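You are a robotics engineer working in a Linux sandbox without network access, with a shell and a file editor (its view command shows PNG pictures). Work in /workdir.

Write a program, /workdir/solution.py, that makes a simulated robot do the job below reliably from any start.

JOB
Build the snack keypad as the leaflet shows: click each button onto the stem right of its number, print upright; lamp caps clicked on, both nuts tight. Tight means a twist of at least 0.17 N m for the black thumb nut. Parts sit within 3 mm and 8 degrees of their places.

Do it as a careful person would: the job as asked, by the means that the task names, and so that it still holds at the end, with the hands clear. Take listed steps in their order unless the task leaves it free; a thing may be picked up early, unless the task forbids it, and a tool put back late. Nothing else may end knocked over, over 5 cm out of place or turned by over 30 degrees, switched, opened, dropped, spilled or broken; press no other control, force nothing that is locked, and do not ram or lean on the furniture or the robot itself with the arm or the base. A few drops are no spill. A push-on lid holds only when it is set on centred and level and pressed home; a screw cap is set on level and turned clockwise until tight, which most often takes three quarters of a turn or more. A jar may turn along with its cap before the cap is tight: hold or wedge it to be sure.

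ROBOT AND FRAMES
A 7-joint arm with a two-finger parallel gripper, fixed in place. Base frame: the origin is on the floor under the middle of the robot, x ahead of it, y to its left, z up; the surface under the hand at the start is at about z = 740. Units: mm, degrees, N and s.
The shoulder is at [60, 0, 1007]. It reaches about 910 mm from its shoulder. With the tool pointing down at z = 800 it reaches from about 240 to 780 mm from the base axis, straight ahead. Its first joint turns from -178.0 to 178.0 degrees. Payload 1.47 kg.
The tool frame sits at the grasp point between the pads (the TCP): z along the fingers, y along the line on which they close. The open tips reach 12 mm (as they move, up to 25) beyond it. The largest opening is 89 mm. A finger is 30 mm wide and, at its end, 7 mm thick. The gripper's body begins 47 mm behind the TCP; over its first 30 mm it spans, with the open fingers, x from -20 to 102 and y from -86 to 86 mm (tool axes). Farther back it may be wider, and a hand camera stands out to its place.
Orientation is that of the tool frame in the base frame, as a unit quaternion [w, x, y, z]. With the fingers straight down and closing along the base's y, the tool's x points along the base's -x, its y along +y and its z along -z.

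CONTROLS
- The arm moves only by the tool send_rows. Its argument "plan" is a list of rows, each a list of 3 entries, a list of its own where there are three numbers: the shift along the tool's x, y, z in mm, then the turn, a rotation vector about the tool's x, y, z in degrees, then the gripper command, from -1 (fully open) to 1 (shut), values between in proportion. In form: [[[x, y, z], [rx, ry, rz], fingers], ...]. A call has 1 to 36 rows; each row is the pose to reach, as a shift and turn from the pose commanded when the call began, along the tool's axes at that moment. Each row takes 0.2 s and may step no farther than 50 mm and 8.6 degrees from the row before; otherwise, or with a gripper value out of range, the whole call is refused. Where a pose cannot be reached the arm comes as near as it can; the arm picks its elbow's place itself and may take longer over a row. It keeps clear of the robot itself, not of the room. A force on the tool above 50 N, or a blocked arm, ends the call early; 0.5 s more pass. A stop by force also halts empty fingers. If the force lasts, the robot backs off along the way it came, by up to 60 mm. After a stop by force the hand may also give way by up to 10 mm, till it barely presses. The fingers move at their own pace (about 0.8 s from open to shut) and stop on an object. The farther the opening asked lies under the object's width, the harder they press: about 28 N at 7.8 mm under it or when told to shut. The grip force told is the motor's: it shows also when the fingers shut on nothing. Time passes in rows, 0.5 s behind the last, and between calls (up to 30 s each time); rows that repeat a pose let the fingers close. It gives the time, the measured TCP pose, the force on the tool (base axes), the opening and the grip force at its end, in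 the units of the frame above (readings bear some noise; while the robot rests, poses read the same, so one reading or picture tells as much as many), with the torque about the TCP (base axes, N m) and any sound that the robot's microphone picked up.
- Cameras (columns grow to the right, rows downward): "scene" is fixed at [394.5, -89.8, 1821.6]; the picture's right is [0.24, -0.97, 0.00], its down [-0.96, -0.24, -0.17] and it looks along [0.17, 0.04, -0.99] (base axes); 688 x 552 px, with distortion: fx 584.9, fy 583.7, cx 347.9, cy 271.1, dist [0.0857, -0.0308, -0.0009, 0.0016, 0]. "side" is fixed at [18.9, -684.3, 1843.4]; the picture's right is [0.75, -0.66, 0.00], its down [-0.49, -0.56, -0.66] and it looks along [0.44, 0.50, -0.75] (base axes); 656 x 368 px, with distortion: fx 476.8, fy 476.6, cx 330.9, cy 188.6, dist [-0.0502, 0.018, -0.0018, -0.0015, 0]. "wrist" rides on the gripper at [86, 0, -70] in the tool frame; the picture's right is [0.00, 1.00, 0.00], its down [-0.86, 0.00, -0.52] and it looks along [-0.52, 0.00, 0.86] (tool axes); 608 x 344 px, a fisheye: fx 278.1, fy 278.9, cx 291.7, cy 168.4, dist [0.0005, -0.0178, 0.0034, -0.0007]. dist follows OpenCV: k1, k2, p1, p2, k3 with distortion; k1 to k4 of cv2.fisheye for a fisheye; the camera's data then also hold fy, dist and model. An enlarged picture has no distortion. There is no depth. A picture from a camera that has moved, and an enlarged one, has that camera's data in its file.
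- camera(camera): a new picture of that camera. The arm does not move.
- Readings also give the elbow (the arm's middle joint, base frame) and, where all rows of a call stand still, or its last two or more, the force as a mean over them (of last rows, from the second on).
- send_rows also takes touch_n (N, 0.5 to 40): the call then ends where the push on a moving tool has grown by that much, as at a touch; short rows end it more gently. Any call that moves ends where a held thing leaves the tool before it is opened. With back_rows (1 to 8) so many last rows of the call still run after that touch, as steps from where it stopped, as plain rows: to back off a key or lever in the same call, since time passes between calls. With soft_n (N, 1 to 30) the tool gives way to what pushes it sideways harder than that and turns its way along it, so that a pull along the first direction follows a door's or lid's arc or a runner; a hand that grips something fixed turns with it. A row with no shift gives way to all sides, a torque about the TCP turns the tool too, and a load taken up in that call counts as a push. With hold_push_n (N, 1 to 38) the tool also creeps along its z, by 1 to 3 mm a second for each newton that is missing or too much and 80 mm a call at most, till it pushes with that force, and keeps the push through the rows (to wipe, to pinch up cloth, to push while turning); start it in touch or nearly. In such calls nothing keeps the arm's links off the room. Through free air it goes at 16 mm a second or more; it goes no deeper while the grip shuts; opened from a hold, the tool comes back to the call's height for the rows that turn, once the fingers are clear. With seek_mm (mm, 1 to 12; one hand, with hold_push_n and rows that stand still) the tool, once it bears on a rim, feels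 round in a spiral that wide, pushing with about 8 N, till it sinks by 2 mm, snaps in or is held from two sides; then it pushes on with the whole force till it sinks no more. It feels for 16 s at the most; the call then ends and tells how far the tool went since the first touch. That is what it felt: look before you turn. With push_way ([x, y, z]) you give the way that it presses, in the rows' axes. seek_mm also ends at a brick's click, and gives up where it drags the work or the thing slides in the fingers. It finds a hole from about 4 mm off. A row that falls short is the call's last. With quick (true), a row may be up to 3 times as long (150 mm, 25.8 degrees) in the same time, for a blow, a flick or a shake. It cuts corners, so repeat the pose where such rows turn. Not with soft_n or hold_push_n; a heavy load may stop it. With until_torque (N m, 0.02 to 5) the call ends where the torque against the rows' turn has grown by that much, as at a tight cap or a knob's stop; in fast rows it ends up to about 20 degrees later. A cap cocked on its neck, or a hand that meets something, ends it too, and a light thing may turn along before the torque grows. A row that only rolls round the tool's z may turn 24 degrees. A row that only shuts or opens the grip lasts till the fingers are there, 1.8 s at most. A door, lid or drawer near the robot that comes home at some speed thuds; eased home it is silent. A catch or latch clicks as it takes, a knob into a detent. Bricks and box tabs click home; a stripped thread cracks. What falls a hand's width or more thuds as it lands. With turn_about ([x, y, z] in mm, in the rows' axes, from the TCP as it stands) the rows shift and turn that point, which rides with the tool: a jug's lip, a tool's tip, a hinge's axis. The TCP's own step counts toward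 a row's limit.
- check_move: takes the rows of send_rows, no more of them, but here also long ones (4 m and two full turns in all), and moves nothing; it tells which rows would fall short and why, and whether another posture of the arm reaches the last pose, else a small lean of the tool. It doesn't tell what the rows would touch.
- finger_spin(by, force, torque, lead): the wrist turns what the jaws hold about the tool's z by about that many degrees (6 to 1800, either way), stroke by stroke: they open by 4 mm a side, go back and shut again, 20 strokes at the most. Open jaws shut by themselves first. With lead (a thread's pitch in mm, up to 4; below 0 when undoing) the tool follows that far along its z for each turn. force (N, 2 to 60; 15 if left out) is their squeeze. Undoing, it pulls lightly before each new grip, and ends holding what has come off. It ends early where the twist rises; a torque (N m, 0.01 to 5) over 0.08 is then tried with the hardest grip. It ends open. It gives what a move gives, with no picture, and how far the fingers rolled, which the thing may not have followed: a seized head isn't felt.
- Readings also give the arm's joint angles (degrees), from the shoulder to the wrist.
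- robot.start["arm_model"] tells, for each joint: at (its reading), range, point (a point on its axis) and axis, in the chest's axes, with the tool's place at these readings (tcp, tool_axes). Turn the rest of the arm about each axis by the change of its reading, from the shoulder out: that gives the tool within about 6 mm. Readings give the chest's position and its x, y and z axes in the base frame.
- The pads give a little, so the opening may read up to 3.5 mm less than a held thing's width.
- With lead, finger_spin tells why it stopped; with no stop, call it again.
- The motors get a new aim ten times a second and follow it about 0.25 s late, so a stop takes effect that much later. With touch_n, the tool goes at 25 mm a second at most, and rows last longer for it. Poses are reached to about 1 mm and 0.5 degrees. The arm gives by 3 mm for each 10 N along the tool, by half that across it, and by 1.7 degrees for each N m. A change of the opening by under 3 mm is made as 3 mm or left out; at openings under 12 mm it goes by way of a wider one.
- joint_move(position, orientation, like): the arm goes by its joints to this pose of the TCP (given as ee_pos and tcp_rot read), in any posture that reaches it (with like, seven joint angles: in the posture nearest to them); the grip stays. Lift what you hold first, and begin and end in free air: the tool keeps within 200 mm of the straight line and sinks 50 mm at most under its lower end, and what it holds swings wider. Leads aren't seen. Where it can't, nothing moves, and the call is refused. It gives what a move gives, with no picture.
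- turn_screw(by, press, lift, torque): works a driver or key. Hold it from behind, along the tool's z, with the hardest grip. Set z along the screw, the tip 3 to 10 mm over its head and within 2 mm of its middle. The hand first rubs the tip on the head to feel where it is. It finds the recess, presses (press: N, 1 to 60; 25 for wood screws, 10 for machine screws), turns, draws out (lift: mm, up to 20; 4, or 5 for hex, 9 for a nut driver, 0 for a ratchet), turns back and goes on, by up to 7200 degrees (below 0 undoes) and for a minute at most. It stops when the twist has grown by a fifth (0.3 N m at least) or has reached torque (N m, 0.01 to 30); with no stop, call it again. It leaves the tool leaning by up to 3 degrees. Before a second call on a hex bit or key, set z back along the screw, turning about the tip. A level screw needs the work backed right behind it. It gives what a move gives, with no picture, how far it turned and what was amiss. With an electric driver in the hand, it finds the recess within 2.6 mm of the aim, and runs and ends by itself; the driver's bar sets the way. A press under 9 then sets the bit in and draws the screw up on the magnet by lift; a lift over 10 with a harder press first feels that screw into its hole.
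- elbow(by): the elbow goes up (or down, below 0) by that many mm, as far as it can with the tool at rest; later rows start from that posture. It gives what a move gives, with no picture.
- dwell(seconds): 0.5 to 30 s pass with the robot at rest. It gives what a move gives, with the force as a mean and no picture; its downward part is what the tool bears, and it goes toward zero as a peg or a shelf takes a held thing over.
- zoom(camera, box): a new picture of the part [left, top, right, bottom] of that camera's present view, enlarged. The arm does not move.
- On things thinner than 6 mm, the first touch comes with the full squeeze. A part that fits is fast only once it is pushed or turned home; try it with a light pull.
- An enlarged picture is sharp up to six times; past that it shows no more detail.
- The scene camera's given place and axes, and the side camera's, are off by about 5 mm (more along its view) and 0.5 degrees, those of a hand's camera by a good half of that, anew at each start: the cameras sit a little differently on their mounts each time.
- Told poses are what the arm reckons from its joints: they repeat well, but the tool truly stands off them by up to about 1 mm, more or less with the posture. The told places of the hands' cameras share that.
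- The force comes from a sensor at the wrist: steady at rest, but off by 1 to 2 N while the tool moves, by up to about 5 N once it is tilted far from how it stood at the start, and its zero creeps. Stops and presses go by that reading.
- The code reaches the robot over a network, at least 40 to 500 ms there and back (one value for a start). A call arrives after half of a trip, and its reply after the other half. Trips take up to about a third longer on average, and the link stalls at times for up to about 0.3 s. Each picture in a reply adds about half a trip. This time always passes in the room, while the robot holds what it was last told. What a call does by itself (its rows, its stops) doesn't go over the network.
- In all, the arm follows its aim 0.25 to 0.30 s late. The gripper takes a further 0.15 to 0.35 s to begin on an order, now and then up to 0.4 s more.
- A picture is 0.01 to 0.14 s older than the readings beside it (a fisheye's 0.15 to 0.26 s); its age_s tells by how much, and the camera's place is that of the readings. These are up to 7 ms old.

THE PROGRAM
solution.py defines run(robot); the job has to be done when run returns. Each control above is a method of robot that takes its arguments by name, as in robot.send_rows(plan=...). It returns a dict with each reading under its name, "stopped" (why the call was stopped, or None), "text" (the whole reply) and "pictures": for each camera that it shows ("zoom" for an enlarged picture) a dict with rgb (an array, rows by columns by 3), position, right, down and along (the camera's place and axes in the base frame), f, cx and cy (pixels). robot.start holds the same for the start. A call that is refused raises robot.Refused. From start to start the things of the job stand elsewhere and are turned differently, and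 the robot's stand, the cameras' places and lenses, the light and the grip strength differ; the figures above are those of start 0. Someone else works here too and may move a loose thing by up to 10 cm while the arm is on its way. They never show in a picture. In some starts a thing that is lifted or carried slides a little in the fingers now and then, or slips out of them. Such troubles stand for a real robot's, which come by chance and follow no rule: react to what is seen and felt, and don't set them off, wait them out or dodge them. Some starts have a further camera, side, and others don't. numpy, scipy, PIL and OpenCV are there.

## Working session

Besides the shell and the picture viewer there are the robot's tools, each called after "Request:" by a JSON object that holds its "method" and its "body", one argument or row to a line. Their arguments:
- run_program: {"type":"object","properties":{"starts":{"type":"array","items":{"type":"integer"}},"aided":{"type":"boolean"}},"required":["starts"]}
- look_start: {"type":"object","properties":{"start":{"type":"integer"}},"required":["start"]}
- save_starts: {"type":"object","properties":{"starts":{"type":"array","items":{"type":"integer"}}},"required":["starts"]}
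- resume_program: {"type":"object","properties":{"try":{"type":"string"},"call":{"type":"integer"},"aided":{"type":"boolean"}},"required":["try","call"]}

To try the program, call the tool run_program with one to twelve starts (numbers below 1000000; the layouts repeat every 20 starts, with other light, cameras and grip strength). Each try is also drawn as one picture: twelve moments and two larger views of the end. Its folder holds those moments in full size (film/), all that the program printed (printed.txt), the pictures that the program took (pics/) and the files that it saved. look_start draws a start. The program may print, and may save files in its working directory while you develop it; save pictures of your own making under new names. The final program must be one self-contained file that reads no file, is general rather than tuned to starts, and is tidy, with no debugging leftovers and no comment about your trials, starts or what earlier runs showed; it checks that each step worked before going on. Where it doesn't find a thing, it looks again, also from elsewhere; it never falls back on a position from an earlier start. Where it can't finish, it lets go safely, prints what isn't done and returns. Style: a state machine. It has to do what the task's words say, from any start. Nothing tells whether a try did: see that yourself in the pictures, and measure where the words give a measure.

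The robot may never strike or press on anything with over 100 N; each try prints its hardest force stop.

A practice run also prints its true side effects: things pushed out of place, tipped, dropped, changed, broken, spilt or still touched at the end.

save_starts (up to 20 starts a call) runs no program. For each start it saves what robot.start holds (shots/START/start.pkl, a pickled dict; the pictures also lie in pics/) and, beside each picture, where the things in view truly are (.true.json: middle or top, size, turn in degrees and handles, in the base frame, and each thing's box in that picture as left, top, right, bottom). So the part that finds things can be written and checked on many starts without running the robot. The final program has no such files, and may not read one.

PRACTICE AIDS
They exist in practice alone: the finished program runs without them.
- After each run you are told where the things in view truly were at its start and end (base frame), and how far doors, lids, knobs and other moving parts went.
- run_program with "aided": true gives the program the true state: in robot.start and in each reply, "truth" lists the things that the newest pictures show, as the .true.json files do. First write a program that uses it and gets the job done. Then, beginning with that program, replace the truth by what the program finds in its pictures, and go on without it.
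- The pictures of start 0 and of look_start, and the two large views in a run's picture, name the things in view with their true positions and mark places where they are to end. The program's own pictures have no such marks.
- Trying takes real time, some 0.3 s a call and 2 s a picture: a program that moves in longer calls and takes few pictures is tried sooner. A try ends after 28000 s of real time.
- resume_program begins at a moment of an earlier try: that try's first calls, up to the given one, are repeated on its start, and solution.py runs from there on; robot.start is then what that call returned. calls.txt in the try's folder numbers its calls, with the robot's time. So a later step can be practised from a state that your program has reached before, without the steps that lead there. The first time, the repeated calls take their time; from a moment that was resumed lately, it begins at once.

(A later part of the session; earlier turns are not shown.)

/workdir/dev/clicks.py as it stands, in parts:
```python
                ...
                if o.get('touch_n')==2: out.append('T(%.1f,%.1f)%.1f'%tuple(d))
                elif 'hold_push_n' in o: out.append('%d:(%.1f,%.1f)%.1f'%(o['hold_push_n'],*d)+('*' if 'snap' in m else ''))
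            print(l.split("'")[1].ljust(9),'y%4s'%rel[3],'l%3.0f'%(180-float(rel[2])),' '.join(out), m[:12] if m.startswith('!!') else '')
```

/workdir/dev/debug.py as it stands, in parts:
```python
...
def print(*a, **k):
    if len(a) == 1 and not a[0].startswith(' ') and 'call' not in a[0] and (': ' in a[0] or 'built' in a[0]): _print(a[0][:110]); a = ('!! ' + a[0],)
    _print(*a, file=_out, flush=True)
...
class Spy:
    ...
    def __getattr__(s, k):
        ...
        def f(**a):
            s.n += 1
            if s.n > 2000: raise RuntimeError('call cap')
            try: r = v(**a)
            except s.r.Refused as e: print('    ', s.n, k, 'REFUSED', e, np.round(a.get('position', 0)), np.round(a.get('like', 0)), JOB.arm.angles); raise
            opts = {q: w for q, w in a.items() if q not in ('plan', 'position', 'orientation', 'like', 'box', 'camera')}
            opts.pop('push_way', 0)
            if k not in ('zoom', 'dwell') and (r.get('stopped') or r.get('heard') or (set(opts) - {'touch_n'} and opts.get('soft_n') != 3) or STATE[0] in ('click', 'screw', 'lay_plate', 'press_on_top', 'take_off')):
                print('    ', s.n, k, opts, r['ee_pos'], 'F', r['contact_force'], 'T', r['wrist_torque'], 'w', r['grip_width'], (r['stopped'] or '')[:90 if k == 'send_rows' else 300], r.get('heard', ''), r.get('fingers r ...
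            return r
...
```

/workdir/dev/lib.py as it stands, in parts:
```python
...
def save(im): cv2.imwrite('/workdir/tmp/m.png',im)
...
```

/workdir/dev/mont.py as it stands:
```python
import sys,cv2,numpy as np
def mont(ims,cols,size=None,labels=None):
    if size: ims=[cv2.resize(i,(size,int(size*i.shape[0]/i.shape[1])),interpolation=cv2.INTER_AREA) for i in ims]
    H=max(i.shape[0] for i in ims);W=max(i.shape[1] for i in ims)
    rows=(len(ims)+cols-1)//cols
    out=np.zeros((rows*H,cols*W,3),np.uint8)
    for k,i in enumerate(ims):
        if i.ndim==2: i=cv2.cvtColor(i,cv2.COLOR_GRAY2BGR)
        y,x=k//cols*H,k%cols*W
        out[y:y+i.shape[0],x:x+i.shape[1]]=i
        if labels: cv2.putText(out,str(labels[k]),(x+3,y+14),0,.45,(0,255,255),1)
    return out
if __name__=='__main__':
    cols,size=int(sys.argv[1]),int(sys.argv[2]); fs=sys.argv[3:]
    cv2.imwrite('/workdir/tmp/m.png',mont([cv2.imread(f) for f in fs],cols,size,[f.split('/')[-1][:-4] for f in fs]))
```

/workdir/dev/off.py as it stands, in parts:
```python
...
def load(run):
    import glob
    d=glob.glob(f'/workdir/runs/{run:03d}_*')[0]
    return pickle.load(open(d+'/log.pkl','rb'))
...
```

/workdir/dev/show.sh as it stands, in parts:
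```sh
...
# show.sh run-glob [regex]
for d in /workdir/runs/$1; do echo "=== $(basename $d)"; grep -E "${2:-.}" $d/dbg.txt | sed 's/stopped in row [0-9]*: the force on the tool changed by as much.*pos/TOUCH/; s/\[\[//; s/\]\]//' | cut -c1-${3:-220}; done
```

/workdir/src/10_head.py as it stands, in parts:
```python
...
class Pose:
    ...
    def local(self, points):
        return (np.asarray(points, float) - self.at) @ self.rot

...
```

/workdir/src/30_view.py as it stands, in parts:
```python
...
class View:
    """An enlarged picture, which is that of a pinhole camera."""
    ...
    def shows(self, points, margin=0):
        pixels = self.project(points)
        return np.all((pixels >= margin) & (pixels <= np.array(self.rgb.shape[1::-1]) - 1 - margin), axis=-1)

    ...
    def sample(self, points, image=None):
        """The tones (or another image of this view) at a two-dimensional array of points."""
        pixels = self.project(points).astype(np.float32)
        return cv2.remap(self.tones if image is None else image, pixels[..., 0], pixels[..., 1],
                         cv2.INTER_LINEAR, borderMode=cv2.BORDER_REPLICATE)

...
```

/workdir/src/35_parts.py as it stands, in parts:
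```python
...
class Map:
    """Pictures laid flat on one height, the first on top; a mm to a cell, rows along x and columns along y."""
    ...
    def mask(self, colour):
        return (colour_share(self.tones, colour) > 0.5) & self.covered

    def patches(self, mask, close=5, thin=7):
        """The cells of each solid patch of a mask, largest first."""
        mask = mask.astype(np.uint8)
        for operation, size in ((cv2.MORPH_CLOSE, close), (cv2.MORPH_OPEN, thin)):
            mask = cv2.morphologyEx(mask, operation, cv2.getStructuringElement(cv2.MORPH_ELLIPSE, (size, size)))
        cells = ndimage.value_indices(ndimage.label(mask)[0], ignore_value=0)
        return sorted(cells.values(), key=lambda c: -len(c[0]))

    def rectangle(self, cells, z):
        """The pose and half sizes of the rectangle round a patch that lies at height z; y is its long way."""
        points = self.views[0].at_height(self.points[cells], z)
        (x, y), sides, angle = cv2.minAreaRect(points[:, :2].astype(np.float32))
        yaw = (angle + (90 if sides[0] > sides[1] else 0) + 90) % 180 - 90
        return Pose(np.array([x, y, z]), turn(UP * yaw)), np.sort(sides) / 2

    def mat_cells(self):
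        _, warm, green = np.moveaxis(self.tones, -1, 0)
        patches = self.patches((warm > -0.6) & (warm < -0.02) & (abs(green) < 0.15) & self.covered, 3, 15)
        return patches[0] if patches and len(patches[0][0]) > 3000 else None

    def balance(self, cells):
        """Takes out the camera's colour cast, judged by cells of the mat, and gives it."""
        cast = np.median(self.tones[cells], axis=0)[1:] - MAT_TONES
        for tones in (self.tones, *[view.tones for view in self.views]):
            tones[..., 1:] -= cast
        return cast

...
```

Request:
{"method": "run_program", "body": {
  "starts": [401,403,407,408,412,413,414,415,416,417,418,419]
}}

```text
start 401: the program ran to its end; ended at 1884 s after 910 calls; force stops 0; side effects: none; picture: runs/035_start401/film.png
truly, at the start (base frame, mm): face plate middle [755.0, 315.0, 772.0], turned -90.0 degrees; number button middle [729.0, -194.0, 757.0], turned -115.0 degrees; number button middle [763.0, -294.0, 757.0], turned 83.0 degrees; number button middle [620.0, -195.0, 757.0], turned -93.0 degrees; number button middle [622.0, -304.0, 757.0], turned -105.0 degrees; number button middle [551.0, -241.0, 751.0], turned 85.0 degrees; number button middle [681.0, -113.0, 757.0], turned 156.0 degrees; number button middle [676.0, -246.0, 757.0], turned -99.0 degrees; number button middle [678.0, -300.0, 757.0], turned -108.0 degrees; number button middle [593.0, -71.0, 757.0], turned 69.0 degrees; number button middle [730.0, -251.0, 757.0], turned -93.0 degrees; number button middle [678.0, -199.0, 757.0], turned -75.0 degrees; number button middle [761.0, -113.0, 757.0], turned 175.0 degrees; cancel button middle [587.0, 293.0, 757.0], turned -125.0 degrees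; red lamp cap middle [587.0, 205.0, 755.0], turned 32.0 degrees; green lamp cap middle [611.0, 105.0, 755.0], turned -145.0 degrees
truly, at the end (base frame, mm): face plate middle [709.0, 30.0, 789.0], turned -90.0 degrees; number button middle [730.0, 87.0, 784.0], turned -90.0 degrees; number button middle [730.0, 49.0, 784.0], turned -89.0 degrees; number button middle [730.0, 11.0, 784.0], turned -88.0 degrees; number button middle [730.0, -27.0, 784.0], turned -91.0 degrees; number button middle [694.0, 87.0, 784.0], turned -92.0 degrees; number button middle [694.0, 49.0, 784.0], turned -90.0 degrees; number button middle [694.0, 11.0, 784.0], turned -89.0 degrees; number button middle [694.0, -27.0, 784.0], turned -90.0 degrees; number button middle [658.0, 87.0, 784.0], turned -92.0 degrees; number button middle [658.0, 49.0, 784.0], turned -90.0 degrees; number button middle [658.0, 11.0, 784.0], turned -90.0 degrees; number button middle [658.0, -27.0, 784.0], turned -90.0 degrees; cancel button middle [765.0, -27.0, 784.0], turned -88.0 degrees; red lamp cap middle [765.0, 96.0, 784.0], turned -147.0 degrees; green lamp cap middle [765.0, 66.0, 784.0], turned 36.0 degrees
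C: a move was stopped: the held thing left the tool; the commanded pose is now the measured one
1: it slipped out of the fingers
The keypad is built.
END [] calls 910 cpu 83 t 1883.9

start 403: the program ran to its end; ended at 1662 s after 857 calls; force stops 0; side effects: none; picture: runs/035_start403/film.png
truly, at the start (base frame, mm): face plate middle [655.0, 115.0, 772.0], turned -90.0 degrees; number button middle [629.0, -394.0, 757.0], turned -115.0 degrees; number button middle [685.0, -501.0, 757.0], turned 92.0 degrees; number button middle [453.0, -405.0, 751.0], turned 88.0 degrees; number button middle [453.0, -490.0, 749.0], turned 7.0 degrees; number button middle [519.0, -451.0, 757.0], turned -99.0 degrees; number button middle [577.0, -345.0, 757.0], turned -75.0 degrees; number button middle [576.0, -446.0, 757.0], turned -99.0 degrees; number button middle [578.0, -500.0, 757.0], turned -108.0 degrees; number button middle [503.0, -315.0, 757.0], turned -145.0 degrees; number button middle [630.0, -451.0, 757.0], turned -93.0 degrees; number button middle [578.0, -399.0, 757.0], turned -75.0 degrees; number button middle [630.0, -325.0, 757.0], turned -28.0 degrees; cancel button middle [485.0, 36.0, 757.0], turned 10.0 degrees; red lamp cap middle [532.0, -22.0, 755.0], turned 121.0 degrees; green lamp cap middle [535.0, 35.0, 755.0], turned 74.0 degrees
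truly, at the end (base frame, mm): face plate middle [610.0, -169.0, 789.0], turned -90.0 degrees; number button middle [630.0, -113.0, 784.0], turned -90.0 degrees; number button middle [630.0, -151.0, 784.0], turned -90.0 degrees; number button middle [630.0, -189.0, 784.0], turned -88.0 degrees; number button middle [630.0, -227.0, 784.0], turned -91.0 degrees; number button middle [594.0, -113.0, 784.0], turned -89.0 degrees; number button middle [594.0, -151.0, 784.0], turned -91.0 degrees; number button middle [594.0, -189.0, 784.0], turned -91.0 degrees; number button middle [594.0, -227.0, 784.0], turned -91.0 degrees; number button middle [558.0, -113.0, 784.0], turned -90.0 degrees; number button middle [558.0, -151.0, 784.0], turned -90.0 degrees; number button middle [558.0, -189.0, 784.0], turned -90.0 degrees; number button middle [558.0, -227.0, 784.0], turned -89.0 degrees; cancel button middle [665.0, -227.0, 784.0], turned -91.0 degrees; red lamp cap middle [665.0, -104.0, 784.0], turned 79.0 degrees; green lamp cap middle [665.0, -134.0, 784.0], turned 12.0 degrees
green cap: a part is no longer where it was
The keypad is built.
END [] calls 857 cpu 85 t 1662.2

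start 407: the program ran to its end; ended at 1499 s after 775 calls; force stops 0; side effects: none; picture: runs/035_start407/film.png
truly, at the start (base frame, mm): face plate middle [655.0, 215.0, 772.0], turned -90.0 degrees; number button middle [648.0, -302.0, 757.0], turned 131.0 degrees; number button middle [632.0, -473.0, 757.0], turned 48.0 degrees; number button middle [454.0, -292.0, 751.0], turned 72.0 degrees; number button middle [358.0, -363.0, 749.0], turned -119.0 degrees; number button middle [519.0, -351.0, 757.0], turned -99.0 degrees; number button middle [577.0, -245.0, 757.0], turned -75.0 degrees; number button middle [576.0, -346.0, 757.0], turned -99.0 degrees; number button middle [611.0, -423.0, 757.0], turned -64.0 degrees; number button middle [449.0, -206.0, 751.0], turned -91.0 degrees; number button middle [630.0, -351.0, 757.0], turned -93.0 degrees; number button middle [578.0, -299.0, 757.0], turned -75.0 degrees; number button middle [684.0, -216.0, 757.0], turned -18.0 degrees; cancel button middle [490.0, 106.0, 757.0], turned -68.0 degrees; red lamp cap middle [488.0, 49.0, 755.0], turned 9.0 degrees; green lamp cap middle [441.0, 209.0, 747.0], turned 166.0 degrees
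truly, at the end (base frame, mm): face plate middle [609.0, -70.0, 789.0], turned -90.0 degrees; number button middle [629.0, -12.0, 784.0], turned -91.0 degrees; number button middle [628.0, -50.0, 784.0], turned -90.0 degrees; number button middle [628.0, -88.0, 784.0], turned -91.0 degrees; number button middle [628.0, -126.0, 784.0], turned -91.0 degrees; number button middle [593.0, -12.0, 784.0], turned -91.0 degrees; number button middle [592.0, -50.0, 784.0], turned -92.0 degrees; number button middle [592.0, -88.0, 784.0], turned -91.0 degrees; number button middle [592.0, -126.0, 784.0], turned -91.0 degrees; number button middle [557.0, -12.0, 784.0], turned -92.0 degrees; number button middle [556.0, -50.0, 784.0], turned -90.0 degrees; number button middle [556.0, -88.0, 784.0], turned -91.0 degrees; number button middle [556.0, -126.0, 784.0], turned -90.0 degrees; cancel button middle [663.0, -126.0, 784.0], turned -91.0 degrees; red lamp cap middle [664.0, -3.0, 784.0], turned -78.0 degrees; green lamp cap middle [663.0, -33.0, 784.0], turned 21.0 degrees
red cap: the board is not seen
red cap: the board is not seen
The keypad is built.
END [] calls 775 cpu 61 t 1498.8

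start 408: the program ran to its end; ended at 1458 s after 755 calls; force stops 0; side effects: none; picture: runs/035_start408/film.png
truly, at the start (base frame, mm): face plate middle [655.0, 365.0, 772.0], turned -90.0 degrees; number button middle [631.0, -153.0, 757.0], turned 58.0 degrees; number button middle [651.0, -288.0, 757.0], turned -115.0 degrees; number button middle [520.0, -145.0, 757.0], turned -93.0 degrees; number button middle [430.0, -262.0, 749.0], turned -87.0 degrees; number button middle [488.0, -195.0, 757.0], turned 159.0 degrees; number button middle [577.0, -95.0, 757.0], turned -75.0 degrees; number button middle [576.0, -196.0, 757.0], turned -99.0 degrees; number button middle [580.0, -272.0, 757.0], turned -162.0 degrees; number button middle [511.0, -68.0, 757.0], turned 77.0 degrees; number button middle [657.0, -208.0, 757.0], turned 39.0 degrees; number button middle [578.0, -149.0, 757.0], turned -75.0 degrees; number button middle [706.0, -79.0, 757.0], turned 62.0 degrees; cancel button middle [544.0, 235.0, 757.0], turned 157.0 degrees; red lamp cap middle [458.0, 165.0, 747.0], turned -169.0 degrees; green lamp cap middle [555.0, 364.0, 755.0], turned 32.0 degrees
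truly, at the end (base frame, mm): face plate middle [611.0, 81.0, 789.0], turned -90.0 degrees; number button middle [630.0, 137.0, 784.0], turned -91.0 degrees; number button middle [630.0, 99.0, 784.0], turned -91.0 degrees; number button middle [630.0, 61.0, 784.0], turned -89.0 degrees; number button middle [630.0, 23.0, 784.0], turned -90.0 degrees; number button middle [594.0, 137.0, 784.0], turned -91.0 degrees; number button middle [594.0, 99.0, 784.0], turned -90.0 degrees; number button middle [594.0, 61.0, 784.0], turned -90.0 degrees; number button middle [594.0, 23.0, 784.0], turned -90.0 degrees; number button middle [558.0, 137.0, 784.0], turned -91.0 degrees; number button middle [558.0, 99.0, 784.0], turned -90.0 degrees; number button middle [558.0, 61.0, 784.0], turned -90.0 degrees; number button middle [558.0, 23.0, 784.0], turned -90.0 degrees; cancel button middle [665.0, 23.0, 784.0], turned -88.0 degrees; red lamp cap middle [665.0, 146.0, 784.0], turned -172.0 degrees; green lamp cap middle [665.0, 116.0, 784.0], turned -63.0 degrees
4: a part is no longer where it was
left nut: its post is not seen in its place
The keypad is built.
END [] calls 755 cpu 64 t 1457.6

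start 412: the program ran to its end; ended at 1250 s after 644 calls; force stops 0; side effects: none; picture: runs/035_start412/film.png
truly, at the start (base frame, mm): face plate middle [655.0, 215.0, 772.0], turned -90.0 degrees; number button middle [629.0, -294.0, 757.0], turned -115.0 degrees; number button middle [633.0, -404.0, 757.0], turned -90.0 degrees; number button middle [324.0, -241.0, 749.0], turned -148.0 degrees; number button middle [522.0, -388.0, 757.0], turned -163.0 degrees; number button middle [410.0, -251.0, 749.0], turned -33.0 degrees; number button middle [577.0, -245.0, 757.0], turned -75.0 degrees; number button middle [576.0, -346.0, 757.0], turned -99.0 degrees; number button middle [586.0, -389.0, 757.0], turned 37.0 degrees; number button middle [420.0, -179.0, 749.0], turned -125.0 degrees; number button middle [630.0, -351.0, 757.0], turned -93.0 degrees; number button middle [578.0, -299.0, 757.0], turned -75.0 degrees; number button middle [653.0, -218.0, 757.0], turned -166.0 degrees; cancel button middle [510.0, 76.0, 757.0], turned 58.0 degrees; red lamp cap middle [403.0, -22.0, 747.0], turned -39.0 degrees; green lamp cap middle [434.0, 154.0, 747.0], turned 23.0 degrees
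truly, at the end (base frame, mm): face plate middle [610.0, -69.0, 789.0], turned -90.0 degrees; number button middle [630.0, -13.0, 784.0], turned -90.0 degrees; number button middle [630.0, -51.0, 784.0], turned -89.0 degrees; number button middle [630.0, -89.0, 784.0], turned -89.0 degrees; number button middle [630.0, -127.0, 784.0], turned -90.0 degrees; number button middle [594.0, -13.0, 784.0], turned -91.0 degrees; number button middle [594.0, -51.0, 784.0], turned -91.0 degrees; number button middle [594.0, -89.0, 784.0], turned -90.0 degrees; number button middle [594.0, -127.0, 784.0], turned -90.0 degrees; number button middle [558.0, -13.0, 784.0], turned -90.0 degrees; number button middle [558.0, -51.0, 784.0], turned -89.0 degrees; number button middle [558.0, -89.0, 784.0], turned -89.0 degrees; number button middle [558.0, -127.0, 784.0], turned -89.0 degrees; cancel button middle [665.0, -127.0, 784.0], turned -89.0 degrees; red lamp cap middle [665.0, -4.0, 784.0], turned 80.0 degrees; green lamp cap middle [665.0, -34.0, 784.0], turned 22.0 degrees
The keypad is built.
END [] calls 644 cpu 51 t 1249.8

start 413: the program ran to its end; ended at 1498 s after 707 calls; force stops 0; side effects: none; picture: runs/035_start413/film.png
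truly, at the start (base frame, mm): face plate middle [705.0, 315.0, 772.0], turned -90.0 degrees; number button middle [683.0, -207.0, 757.0], turned 167.0 degrees; number button middle [757.0, -280.0, 757.0], turned -66.0 degrees; number button middle [422.0, -82.0, 749.0], turned -144.0 degrees; number button middle [572.0, -304.0, 757.0], turned -105.0 degrees; number button middle [569.0, -251.0, 757.0], turned -99.0 degrees; number button middle [627.0, -145.0, 757.0], turned -75.0 degrees; number button middle [626.0, -246.0, 757.0], turned -99.0 degrees; number button middle [628.0, -300.0, 757.0], turned -108.0 degrees; number button middle [478.0, -168.0, 749.0], turned -150.0 degrees; number button middle [680.0, -251.0, 757.0], turned -93.0 degrees; number button middle [628.0, -199.0, 757.0], turned -75.0 degrees; number button middle [683.0, -142.0, 757.0], turned -103.0 degrees; cancel button middle [547.0, 294.0, 757.0], turned 131.0 degrees; red lamp cap middle [580.0, 186.0, 755.0], turned -163.0 degrees; green lamp cap middle [386.0, 143.0, 747.0], turned 2.0 degrees
truly, at the end (base frame, mm): face plate middle [660.0, 30.0, 789.0], turned -90.0 degrees; number button middle [680.0, 87.0, 784.0], turned -90.0 degrees; number button middle [680.0, 49.0, 784.0], turned -89.0 degrees; number button middle [680.0, 11.0, 784.0], turned -89.0 degrees; number button middle [680.0, -27.0, 784.0], turned -91.0 degrees; number button middle [644.0, 87.0, 784.0], turned -91.0 degrees; number button middle [644.0, 49.0, 784.0], turned -91.0 degrees; number button middle [644.0, 11.0, 784.0], turned -90.0 degrees; number button middle [644.0, -27.0, 784.0], turned -89.0 degrees; number button middle [608.0, 87.0, 784.0], turned -90.0 degrees; number button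 middle [608.0, 49.0, 784.0], turned -90.0 degrees; number button middle [608.0, 11.0, 784.0], turned -90.0 degrees; number button middle [608.0, -27.0, 784.0], turned -89.0 degrees; cancel button middle [715.0, -27.0, 784.0], turned -91.0 degrees; red lamp cap middle [715.0, 96.0, 784.0], turned -110.0 degrees; green lamp cap middle [715.0, 66.0, 784.0], turned -46.0 degrees
The keypad is built.
END [] calls 707 cpu 58 t 1498.2

start 414: the program ran to its end; ended at 1239 s after 639 calls; force stops 0; side effects: none; picture: runs/035_start414/film.png
truly, at the start (base frame, mm): face plate middle [655.0, 315.0, 772.0], turned -90.0 degrees; number button middle [629.0, -194.0, 757.0], turned -115.0 degrees; number button middle [666.0, -309.0, 757.0], turned 22.0 degrees; number button middle [520.0, -195.0, 757.0], turned -93.0 degrees; number button middle [522.0, -304.0, 757.0], turned -105.0 degrees; number button middle [519.0, -251.0, 757.0], turned -99.0 degrees; number button middle [609.0, -134.0, 757.0], turned -11.0 degrees; number button middle [576.0, -246.0, 757.0], turned -99.0 degrees; number button middle [580.0, -289.0, 757.0], turned 147.0 degrees; number button middle [521.0, -142.0, 757.0], turned -80.0 degrees; number button middle [630.0, -251.0, 757.0], turned -93.0 degrees; number button middle [578.0, -199.0, 757.0], turned -75.0 degrees; number button middle [738.0, -93.0, 757.0], turned 91.0 degrees; cancel button middle [504.0, 233.0, 757.0], turned -38.0 degrees; red lamp cap middle [496.0, 310.0, 755.0], turned -69.0 degrees; green lamp cap middle [444.0, 216.0, 747.0], turned 123.0 degrees
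truly, at the end (base frame, mm): face plate middle [609.0, 29.0, 789.0], turned -90.0 degrees; number button middle [629.0, 87.0, 784.0], turned -90.0 degrees; number button middle [629.0, 49.0, 784.0], turned -89.0 degrees; number button middle [630.0, 11.0, 784.0], turned -88.0 degrees; number button middle [630.0, -27.0, 784.0], turned -91.0 degrees; number button middle [593.0, 86.0, 784.0], turned -90.0 degrees; number button middle [593.0, 48.0, 784.0], turned -91.0 degrees; number button middle [594.0, 10.0, 784.0], turned -91.0 degrees; number button middle [594.0, -28.0, 784.0], turned -89.0 degrees; number button middle [557.0, 86.0, 784.0], turned -89.0 degrees; number button middle [557.0, 48.0, 784.0], turned -90.0 degrees; number button middle [558.0, 10.0, 784.0], turned -91.0 degrees; number button middle [558.0, -28.0, 784.0], turned -89.0 degrees; cancel button middle [665.0, -27.0, 784.0], turned -89.0 degrees; red lamp cap middle [664.0, 96.0, 784.0], turned 108.0 degrees; green lamp cap middle [664.0, 66.0, 784.0], turned -45.0 degrees
The keypad is built.
END [] calls 639 cpu 49 t 1238.7

start 415: the program ran to its end; ended at 1560 s after 668 calls; force stops 0; side effects: none; picture: runs/035_start415/film.png
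truly, at the start (base frame, mm): face plate middle [655.0, 315.0, 772.0], turned -90.0 degrees; number button middle [629.0, -194.0, 757.0], turned -115.0 degrees; number button middle [671.0, -294.0, 757.0], turned 60.0 degrees; number button middle [520.0, -195.0, 757.0], turned -93.0 degrees; number button middle [495.0, -296.0, 757.0], turned 164.0 degrees; number button middle [519.0, -251.0, 757.0], turned -99.0 degrees; number button middle [591.0, -116.0, 757.0], turned -73.0 degrees; number button middle [576.0, -246.0, 757.0], turned -99.0 degrees; number button middle [578.0, -300.0, 757.0], turned -108.0 degrees; number button middle [498.0, -100.0, 757.0], turned 26.0 degrees; number button middle [630.0, -251.0, 757.0], turned -93.0 degrees; number button middle [578.0, -199.0, 757.0], turned -75.0 degrees; number button middle [730.0, -106.0, 757.0], turned -179.0 degrees; cancel button middle [481.0, 277.0, 757.0], turned -59.0 degrees; red lamp cap middle [444.0, 103.0, 747.0], turned 52.0 degrees; green lamp cap middle [420.0, 175.0, 747.0], turned 137.0 degrees
truly, at the end (base frame, mm): face plate middle [610.0, 29.0, 789.0], turned -90.0 degrees; number button middle [630.0, 87.0, 784.0], turned -91.0 degrees; number button middle [630.0, 49.0, 784.0], turned -90.0 degrees; number button middle [630.0, 11.0, 784.0], turned -89.0 degrees; number button middle [630.0, -27.0, 784.0], turned -90.0 degrees; number button middle [594.0, 87.0, 784.0], turned -90.0 degrees; number button middle [594.0, 49.0, 784.0], turned -90.0 degrees; number button middle [594.0, 11.0, 784.0], turned -91.0 degrees; number button middle [594.0, -27.0, 784.0], turned -89.0 degrees; number button middle [558.0, 87.0, 784.0], turned -91.0 degrees; number button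 middle [558.0, 49.0, 784.0], turned -90.0 degrees; number button middle [558.0, 11.0, 784.0], turned -90.0 degrees; number button middle [558.0, -27.0, 784.0], turned -89.0 degrees; cancel button middle [665.0, -27.0, 784.0], turned -90.0 degrees; red lamp cap middle [665.0, 96.0, 784.0], turned -80.0 degrees; green lamp cap middle [665.0, 66.0, 784.0], turned -111.0 degrees
9: the fingers closed to 0.0 mm instead of 22 mm
The keypad is built.
END [] calls 668 cpu 55 t 1560.2

start 416: the program ran to its end; ended at 1609 s after 809 calls; force stops 0; side effects: none; picture: runs/035_start416/film.png
truly, at the start (base frame, mm): face plate middle [705.0, 265.0, 772.0], turned -90.0 degrees; number button middle [679.0, -244.0, 757.0], turned -115.0 degrees; number button middle [736.0, -402.0, 757.0], turned -177.0 degrees; number button middle [570.0, -245.0, 757.0], turned -93.0 degrees; number button middle [589.0, -372.0, 757.0], turned -3.0 degrees; number button middle [528.0, -282.0, 757.0], turned -2.0 degrees; number button middle [627.0, -195.0, 757.0], turned -75.0 degrees; number button middle [649.0, -295.0, 757.0], turned 162.0 degrees; number button middle [653.0, -341.0, 757.0], turned 107.0 degrees; number button middle [527.0, -171.0, 757.0], turned -132.0 degrees; number button middle [758.0, -285.0, 757.0], turned 96.0 degrees; number button middle [628.0, -249.0, 757.0], turned -75.0 degrees; number button middle [683.0, -192.0, 757.0], turned -103.0 degrees; cancel button middle [552.0, 156.0, 757.0], turned 144.0 degrees; red lamp cap middle [509.0, 129.0, 747.0], turned 177.0 degrees; green lamp cap middle [599.0, 239.0, 755.0], turned 122.0 degrees
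truly, at the end (base frame, mm): face plate middle [660.0, -20.0, 789.0], turned -89.0 degrees; number button middle [680.0, 37.0, 784.0], turned -90.0 degrees; number button middle [680.0, -1.0, 784.0], turned -89.0 degrees; number button middle [680.0, -39.0, 784.0], turned -88.0 degrees; number button middle [680.0, -77.0, 784.0], turned -91.0 degrees; number button middle [644.0, 37.0, 784.0], turned -90.0 degrees; number button middle [644.0, -1.0, 784.0], turned -90.0 degrees; number button middle [644.0, -39.0, 784.0], turned -90.0 degrees; number button middle [644.0, -77.0, 784.0], turned -90.0 degrees; number button middle [608.0, 37.0, 784.0], turned -89.0 degrees; number button middle [608.0, -1.0, 784.0], turned -90.0 degrees; number button middle [608.0, -39.0, 784.0], turned -90.0 degrees; number button middle [608.0, -77.0, 784.0], turned -89.0 degrees; cancel button middle [715.0, -77.0, 784.0], turned -89.0 degrees; red lamp cap middle [715.0, 46.0, 784.0], turned -105.0 degrees; green lamp cap middle [715.0, 16.0, 784.0], turned -66.0 degrees
The keypad is built.
END [] calls 809 cpu 76 t 1609.1

start 417: the program ran to its end; ended at 1566 s after 764 calls; force stops 0; side effects: none; picture: runs/035_start417/film.png
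truly, at the start (base frame, mm): face plate middle [705.0, 165.0, 772.0], turned -90.0 degrees; number button middle [679.0, -344.0, 757.0], turned -115.0 degrees; number button middle [683.0, -454.0, 757.0], turned -90.0 degrees; number button middle [556.0, -331.0, 757.0], turned 20.0 degrees; number button middle [400.0, -430.0, 749.0], turned 26.0 degrees; number button middle [446.0, -362.0, 749.0], turned -22.0 degrees; number button middle [627.0, -295.0, 757.0], turned -75.0 degrees; number button middle [626.0, -396.0, 757.0], turned -99.0 degrees; number button middle [628.0, -450.0, 757.0], turned -108.0 degrees; number button middle [443.0, -230.0, 749.0], turned -22.0 degrees; number button middle [680.0, -401.0, 757.0], turned -93.0 degrees; number button middle [628.0, -349.0, 757.0], turned -75.0 degrees; number button middle [683.0, -292.0, 757.0], turned -103.0 degrees; cancel button middle [571.0, 144.0, 757.0], turned -17.0 degrees; red lamp cap middle [597.0, 42.0, 755.0], turned -59.0 degrees; green lamp cap middle [405.0, 33.0, 747.0], turned 108.0 degrees
truly, at the end (base frame, mm): face plate middle [659.0, -118.0, 789.0], turned -90.0 degrees; number button middle [679.0, -62.0, 784.0], turned -91.0 degrees; number button middle [679.0, -100.0, 784.0], turned -89.0 degrees; number button middle [679.0, -138.0, 784.0], turned -89.0 degrees; number button middle [679.0, -176.0, 784.0], turned -91.0 degrees; number button middle [643.0, -62.0, 784.0], turned -90.0 degrees; number button middle [643.0, -100.0, 784.0], turned -91.0 degrees; number button middle [643.0, -138.0, 784.0], turned -91.0 degrees; number button middle [643.0, -176.0, 784.0], turned -89.0 degrees; number button middle [607.0, -62.0, 784.0], turned -90.0 degrees;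 number button middle [607.0, -100.0, 784.0], turned -90.0 degrees; number button middle [607.0, -138.0, 784.0], turned -90.0 degrees; number button middle [607.0, -176.0, 784.0], turned -89.0 degrees; cancel button middle [714.0, -176.0, 784.0], turned -92.0 degrees; red lamp cap middle [714.0, -53.0, 784.0], turned -107.0 degrees; green lamp cap middle [714.0, -83.0, 784.0], turned -139.0 degrees
right nut: a part is no longer where it was
The keypad is built.
END [] calls 764 cpu 66 t 1566.3

start 418: the program ran to its end; ended at 1597 s after 782 calls; force stops 0; side effects: none; picture: runs/035_start418/film.png
truly, at the start (base frame, mm): face plate middle [655.0, 315.0, 772.0], turned -90.0 degrees; number button middle [629.0, -194.0, 757.0], turned -115.0 degrees; number button middle [706.0, -350.0, 757.0], turned 58.0 degrees; number button middle [520.0, -195.0, 757.0], turned -93.0 degrees; number button middle [538.0, -349.0, 757.0], turned 34.0 degrees; number button middle [519.0, -251.0, 757.0], turned -99.0 degrees; number button middle [608.0, -125.0, 757.0], turned 80.0 degrees; number button middle [576.0, -246.0, 757.0], turned -99.0 degrees; number button middle [611.0, -332.0, 757.0], turned -69.0 degrees; number button middle [521.0, -142.0, 757.0], turned -80.0 degrees; number button middle [704.0, -281.0, 757.0], turned 171.0 degrees; number button middle [578.0, -199.0, 757.0], turned -75.0 degrees; number button middle [660.0, -128.0, 757.0], turned 146.0 degrees; cancel button middle [476.0, 213.0, 757.0], turned 123.0 degrees; red lamp cap middle [345.0, 191.0, 747.0], turned -27.0 degrees; green lamp cap middle [436.0, 296.0, 747.0], turned -103.0 degrees
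truly, at the end (base frame, mm): face plate middle [609.0, 30.0, 789.0], turned -90.0 degrees; number button middle [630.0, 87.0, 784.0], turned -91.0 degrees; number button middle [630.0, 49.0, 784.0], turned -89.0 degrees; number button middle [630.0, 11.0, 784.0], turned -88.0 degrees; number button middle [630.0, -27.0, 784.0], turned -90.0 degrees; number button middle [594.0, 86.0, 784.0], turned -91.0 degrees; number button middle [594.0, 48.0, 784.0], turned -92.0 degrees; number button middle [594.0, 10.0, 784.0], turned -91.0 degrees; number button middle [594.0, -28.0, 784.0], turned -89.0 degrees; number button middle [558.0, 86.0, 784.0], turned -90.0 degrees; number button middle [558.0, 48.0, 784.0], turned -90.0 degrees; number button middle [558.0, 10.0, 784.0], turned -89.0 degrees; number button middle [558.0, -28.0, 784.0], turned -90.0 degrees; cancel button middle [665.0, -27.0, 784.0], turned -91.0 degrees; red lamp cap middle [665.0, 96.0, 784.0], turned -76.0 degrees; green lamp cap middle [665.0, 66.0, 784.0], turned -20.0 degrees
C: a move was stopped: the held thing left the tool; the commanded pose is now the measured one
right nut: the fingers closed to 0.0 mm instead of 23.6 mm
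The keypad is built.
END [] calls 782 cpu 65 t 1597.2

start 419: the program ran to its end; ended at 1563 s after 709 calls; force stops 0; side effects: none; picture: runs/035_start419/film.png
truly, at the start (base frame, mm): face plate middle [705.0, 315.0, 772.0], turned -90.0 degrees; number button middle [679.0, -194.0, 757.0], turned -115.0 degrees; number button middle [731.0, -351.0, 757.0], turned -122.0 degrees; number button middle [570.0, -195.0, 757.0], turned -93.0 degrees; number button middle [529.0, -338.0, 757.0], turned -32.0 degrees; number button middle [569.0, -251.0, 757.0], turned -99.0 degrees; number button middle [627.0, -132.0, 757.0], turned 97.0 degrees; number button middle [660.0, -255.0, 757.0], turned -143.0 degrees; number button middle [628.0, -300.0, 757.0], turned -108.0 degrees; number button middle [404.0, -65.0, 749.0], turned 126.0 degrees; number button middle [740.0, -245.0, 757.0], turned -51.0 degrees; number button middle [628.0, -199.0, 757.0], turned -75.0 degrees; number button middle [683.0, -142.0, 757.0], turned -103.0 degrees; cancel button middle [553.0, 151.0, 757.0], turned 112.0 degrees; red lamp cap middle [418.0, 272.0, 747.0], turned -50.0 degrees; green lamp cap middle [560.0, 90.0, 755.0], turned 168.0 degrees
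truly, at the end (base frame, mm): face plate middle [659.0, 30.0, 789.0], turned -90.0 degrees; number button middle [680.0, 87.0, 784.0], turned -91.0 degrees; number button middle [680.0, 49.0, 784.0], turned -91.0 degrees; number button middle [680.0, 11.0, 784.0], turned -89.0 degrees; number button middle [680.0, -27.0, 784.0], turned -90.0 degrees; number button middle [644.0, 87.0, 784.0], turned -91.0 degrees; number button middle [644.0, 49.0, 784.0], turned -90.0 degrees; number button middle [644.0, 11.0, 784.0], turned -91.0 degrees; number button middle [644.0, -27.0, 784.0], turned -89.0 degrees; number button middle [608.0, 87.0, 784.0], turned -91.0 degrees; number button middle [608.0, 49.0, 784.0], turned -91.0 degrees; number button middle [608.0, 11.0, 784.0], turned -90.0 degrees; number button middle [608.0, -27.0, 784.0], turned -90.0 degrees; cancel button middle [715.0, -27.0, 784.0], turned -89.0 degrees; red lamp cap middle [715.0, 96.0, 784.0], turned 107.0 degrees; green lamp cap middle [715.0, 66.0, 784.0], turned 157.0 degrees
The keypad is built.
END [] calls 709 cpu 60 t 1562.5
```

```bash
cd /workdir; for r in runs/035_start*; do echo -n "${r##*start}: "; awk '/^plan /{p++} /^examine /{e++} /^search /{s++} /^step_done/{if(p>3||e>7||s>2)printf "%s p%d e%d s%d; ", $2 $3, p,e,s; p=e=s=0} /hold BAD/{b++} /^press_on_top|^take_off/{t++} END{print "bad",b+0,"top/off",t+0}' $r/dbg.txt; done; grep -h PRECLICK runs/035_start*/dbg.txt | python3 -c "
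import sys,numpy as np
L=[l.split() for l in sys.stdin]; print(len(L), 'unread', sum(l[1]=='None' for l in L), np.sort([abs(float(l[-1])) for l in L])[-6:])"; grep -h "torque asked" runs/035_start*/dbg.txt | grep -c "0.21"; cd dev; python3 - <<'E'
from lib import *
fs=sorted(glob.glob('/workdir/runs/035_start407/pics/*_zoom.json'),key=lambda f:int(f.split('/')[-1].split('_')[0]))[:4]
vs=[]
for f in fs:
    d=json.load(open(f)); d['rgb']=cv2.imread(f.replace('json','png'))[...,::-1]; vs.append(View(d))
m=Map(vs,(600,0,758),400,750); c=m.mat_cells(); print(m.balance(c))
for cells in m.patches(m.mask('green'),9,9)[:4]: print(len(cells[0]), m.rectangle(cells,772)[1], m.rectangle(cells,772)[0].at)
im=np.zeros(m.points.shape,np.uint8)
for w in vs:
    s=w.shows(m.points); im[s]=w.sample(m.points,w.rgb)[s]
k=np.uint8(m.mask('green'))*255
save(np.hstack([im[::-1,::-1,::-1][270:520,630:1000],np.dstack([k]*3)[::-1,::-1][270:520,630:1000]]))
E
```

```text
401: [['C']]call p4 e3 s1; bad 2 top/off 0
403: [['9']]call p1 e7 s3; bad 0 top/off 0
407: bad 0 top/off 4
408: bad 1 top/off 0
412: bad 0 top/off 0
413: bad 1 top/off 0
414: bad 0 top/off 2
415: bad 0 top/off 0
416: [['2']]call p4 e7 s1; bad 0 top/off 0
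417: bad 0 top/off 4
418: bad 2 top/off 0
419: bad 0 top/off 0
156 unread 0 [1.9 1.9 1.9 2.1 2.2 2.6]
24
[ 0.26 -0.05]
477 [ 9.86 13.36] [428.43 192.75 772.  ]
403 [ 5.19 24.52] [ 682.71 -138.36  772.  ]
77 [3.43 5.39] [974.99  19.91 772.  ]
```

View /workdir/tmp/m.png

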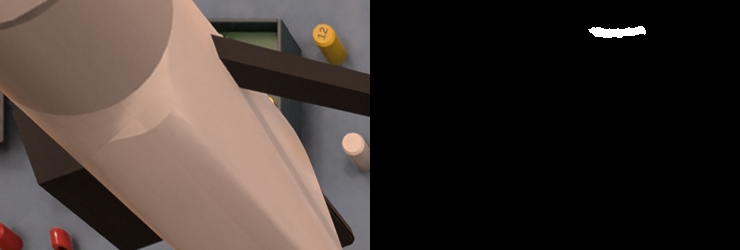

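```bash
cd /workdir && head -14 runs/035_start407/dbg.txt | cut -c1-200; head -14 runs/035_start407/calls.txt | tr '\n' ';'; echo; ls runs/035_start407/pics | sort -n | grep png | head -14 | tr '\n' ' '; python3 - <<'E'
import cv2,glob,numpy as np,json
fs=sorted(glob.glob('/workdir/runs/035_start407/pics/*_zoom.png'),key=lambda f:int(f.split('/')[-1].split('_')[0]))[:8]
print(json.load(open(fs[0].replace('png','json'))))
def q(fs):
    i=[cv2.resize(cv2.imread(f),(300,240)) for f in fs]; return np.vstack([np.hstack([i[0],i[2]]),np.hstack([i[1],i[3]])])
cv2.imwrite('/workdir/tmp/m.png',np.hstack([q(fs[:4]),q(fs[4:])]))
E
grep -B9 -A8 -m1 "^press_on_top\|^take_off" runs/035_start417/dbg.txt | sed "s/stopped in row/@/; s/: the force on the tool.*//; s/'hold_push_n'/hp/; s/'soft_n'/s/; s/send_rows//; s/'touch_n'/t/" | cut -c1-130; grep -h "^press_on_top\|^take_off" runs/035_start*/dbg.txt | cut -d' ' -f1-3 | tr '\n' ';'
```

```text
find_board [['red cap']] call 0 t=0
!! red cap: the board is not seen
recover [['red cap']] call 6 t=5
find_board [['red cap']] call 6 t=5
!! red cap: the board is not seen
recover [['red cap']] call 12 t=11
find_board [['red cap']] call 12 t=11
calibrate [['red cap']] call 23 t=28
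   calib [-1.42 -0.28 -2.13] [ 0.09 -0.41  0.24] [609.5 -70.6 771.9] lean0.0 yaw-0 ax147 0.19
   parts [] plate None clutter [] {'wrist': array([-0.  , -0.01]), 'scene': array([ 0.27, -0.05])}
search [['red cap']] call 41 t=50
   parts [('green', 447, 225), ('blue', 644, -297), ('red', 490, 62), ('yellow', 454, -194), ('yellow', 575, -294), ('yellow', 682, -210), ('yellow', 628, -345), ('blue', 628, -467), ('red', 492, 117)
examine [['red cap']] call 47 t=56
   locate red button C [489.3 105.  757.4] lean0.0 yaw21 ax76 [1.02 1.  ]
1 3.9 s joint_move;2 5.0 s dwell;3 5.0 s zoom;4 5.1 s zoom;5 5.2 s zoom;6 5.3 s zoom;7 9.8 s joint_move;8 10.9 s dwell;9 10.9 s zoom;10 11.0 s zoom;11 11.1 s zoom;12 11.2 s zoom;13 15.5 s joint_move;14 16.5 s dwell;
000_scene.png 000_side.png 000_wrist.png 003_zoom.png 005_zoom.png 006_zoom.png 007_zoom.png 011_zoom.png 012_zoom.png 013_zoom.png 014_zoom.png 020_zoom.png 024_zoom.png 028_zoom.png {'position': [-70.5, -689.1, 1452.4], 'right': [0.6686, -0.7436, 0.0], 'down': [-0.4458, -0.4008, -0.8004], 'along': [0.5952, 0.5351, -0.5995], 'f': 1371.2, 'cx': 652.0, 'cy': 507.0, 'age_s': 0.081}
     149  {t: 2} [714.6, -83.9, 811.4] F [-0.2, -0.2, -0.1] T [0.09, -0.02, 0.0] w 14.8 @ 5
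     150  {hp: 4, s: 1} [714.6, -83.5, 806.7] F [0.7, 0.4, 3.5] T [0.03, -0.02, 0.01] w 14.8  snap 
     151  {hp: 14, s: 1.75} [714.5, -83.5, 806.7] F [-1.2, 0.5, 12.8] T [-0.02, -0.07, 0.0] w 14.8   
     152  {hp: 20, s: 2.5} [714.4, -83.4, 806.5] F [-1.9, 0.2, 19.9] T [0.01, -0.02, 0.01] w 14.8   
     153  {hp: 2, s: 1} [714.3, -83.5, 806.5] F [2.1, -0.2, 4.3] T [-0.03, -0.03, 0.02] w 14.8   
     154  {} [714.4, -83.5, 806.6] F [0.2, 0.0, -0.4] T [0.01, 0.02, 0.01] w 19.6   
     155  {} [713.2, -82.1, 847.8] F [-0.1, -0.1, -0.3] T [0.02, -0.02, 0.0] w 19.6   
verify [['green cap']] call 155 t=253
   fit verify cap [ 0.21  0.1  -0.43] [ 0.04 -0.06 -0.  ] score 0.85 agree 0.55
press_on_top [['green cap']] call 156 t=253
     157  {} [713.1, -82.2, 847.6] F [-0.2, -0.1, -0.1] T [0.01, -0.03, 0.01] w 0.0   
     158  {t: 4} [714.8, -84.2, 830.1] F [-0.1, -0.3, -0.3] T [0.04, -0.02, 0.01] w 0.0   
     159  {t: 3} [715.3, -84.4, 818.2] F [-0.9, 0.2, 2.0] T [-0.02, -0.04, 0.01] w 0.0   
     160  {hp: 20, s: 2.5} [715.6, -84.3, 818.0] F [-3.5, -0.4, 19.3] T [0.02, 0.03, 0.02] w 0.0   
     161  {hp: 32, s: 4.0} [715.4, -84.4, 817.8] F [-4.0, 0.5, 31.2] T [0.03, 0.05, 0.01] w 0.0   
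     162  {} [707.9, -83.1, 825.2] F [-0.3, -0.1, -0.2] T [0.03, -0.05, 0.0] w 0.0   
     163  {} [707.9, -83.2, 825.2] F [-0.3, -0.2, -0.2] T [0.03, -0.05, 0.0] w 20.0   
take_off [['green cap']] call 163 t=268
press_on_top [['2']] call;take_off [['2']] call;press_on_top [['12']] call;take_off [['12']] call;press_on_top [['5']] call;take_off [['5']] call;press_on_top [['green cap']];take_off [['green cap']];press_on_top [['8']] call;take_off [['8']] call;
```

View /workdir/tmp/m.png

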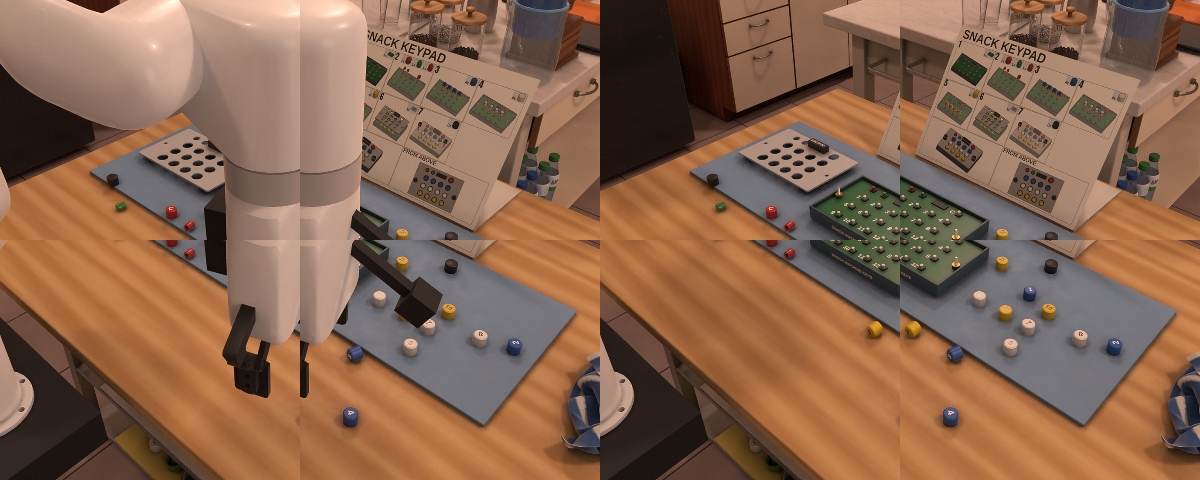

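```bash
cd /workdir/dev; python3 - <<'E'
from lib import *
fs=sorted(glob.glob('/workdir/runs/035_start407/pics/*_zoom.json'),key=lambda f:int(f.split('/')[-1].split('_')[0]))[4:8]
vs=[]
for f in fs:
    d=json.load(open(f)); d['rgb']=cv2.imread(f.replace('json','png'))[...,::-1]; vs.append(View(d))
m=Map(vs,(600,0,758),400,750); c=m.mat_cells(); print(m.balance(c), m.rectangle(c,748)[1])
for cells in m.patches(m.mask('green'),9,9)[:4]: print(len(cells[0]), m.rectangle(cells,772)[1], m.rectangle(cells,772)[0].at, np.median(m.tones[cells],axis=0))
for cl in (15,21,27):
    cells=m.patches(m.mask('green'),cl,9)[0]; print(cl,len(cells[0]), m.rectangle(cells,772)[1], m.rectangle(cells,772)[0].at,m.rectangle(cells,772)[0].yaw)
im=np.zeros(m.points.shape,np.uint8)
for w in vs:
    s=w.shows(m.points); im[s]=w.sample(m.points,w.rgb)[s]
k=np.uint8(m.mask('green'))*255
save(np.hstack([im[::-1,::-1,::-1][270:520,630:1000],np.dstack([k]*3)[::-1,::-1][270:520,630:1000]]))
E
cd ..; python3 - <<'E'
import glob,json
print([ [round(v/10) for v in json.load(open(f))['position']] for f in sorted(glob.glob('/workdir/runs/03[45]_start*/pics/000_scene.json'))])
E
```

```text
[ 0.26 -0.05] [157.94 281.16]
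19208 [70.06 91.61] [619.31 -37.9  772.  ] [-0.27 -0.05  0.35]
478 [10.23 12.86] [428.68 192.71 772.  ] [-0.34  0.19  0.46]
162 [4.41 9.8 ] [ 683.   -151.07  772.  ] [-1.13 -0.09  0.27]
161 [5.7  8.33] [ 556.5  -129.32  772.  ] [-0.16 -0.03  0.25]
15 21270 [70.06 91.61] [619.31 -37.9  772.  ] 0.0
21 24219 [70.55 95.53] [619.8  -41.82 772.  ] 0.0
27 25577 [ 70.62 106.81] [618.83 -53.39 772.  ] -0.5968093872070312
[[34, -8, 181], [48, 4, 182], [67, -4, 182], [5, -25, 210], [38, -2, 181], [22, 12, 183], [66, -8, 185], [-7, -69, 145], [15, -9, 215], [50, -42, 177], [32, -5, 185], [41, -10, 185], [48, 4, 182], [5, -25, 210], [-7, -69, 145], [15, -9, 215], [55, 18, 215], [30, 3, 216], [16, -16, 210], [38, 2, 182], [29, -16, 176], [30, 19, 181], [59, -12, 185], [53, -6, 185]]
```

View /workdir/tmp/m.png

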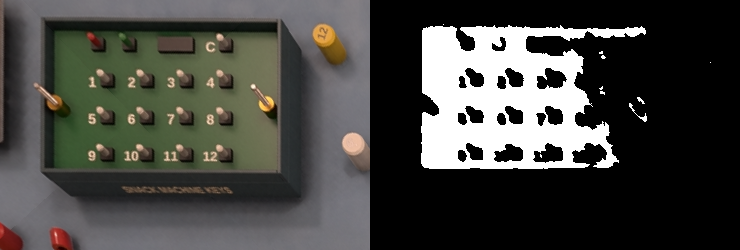

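```bash
cd /workdir/dev; python3 - <<'E'
from lib import *
out=[]
for run in sorted(glob.glob('/workdir/runs/0[23]*_start*/log.pkl')):
    r=run.split('/')[-2]
    if r<'024': continue
    for e in pickle.load(open(run,'rb')):
        if e['tag']=='locate' and 'mat_half' in e:
            b=Pose(*e['board']); m=Pose(*e['mat']); out.append((r,*e['mat_half'],*b.local(m.at)[:2],m.yaw-b.yaw)); break
a=np.array([o[1:] for o in out]); print(len(a)); print(np.percentile(a,[0,5,50,95,100],axis=0))
print([(o[0],np.round(o[1:]).tolist()) for o in out if abs(o[1]-np.median(a[:,0]))>6 or abs(o[2]-np.median(a[:,1]))>8])
E
grep -ho "'scene': array(\[[^]]*" ../runs/03*_start*/dbg.txt | sed 's/.*\[//' | awk -F, '{print $1+0}' | sort -n | uniq | tr '\n' ' '
```

```text
74
[[158.39 435.21  21.58  -4.68  -0.18]
 [158.52 436.11  22.73  -2.36  -0.09]
 [160.11 439.17  24.32   0.08   0.02]
 [162.25 445.26  25.32   1.74   0.15]
 [163.58 447.6   26.24   1.93   0.21]]
[('030_start311', [162.0, 448.0, 23.0, -3.0, -0.0]), ('031_start323', [160.0, 447.0, 22.0, 1.0, 0.0])]
-0.07 -0.06 -0.05 -0.03 -0.02 -0.01 0 0.01 0.02 0.03 0.04 0.05 0.06 0.07 0.08 0.27 
```

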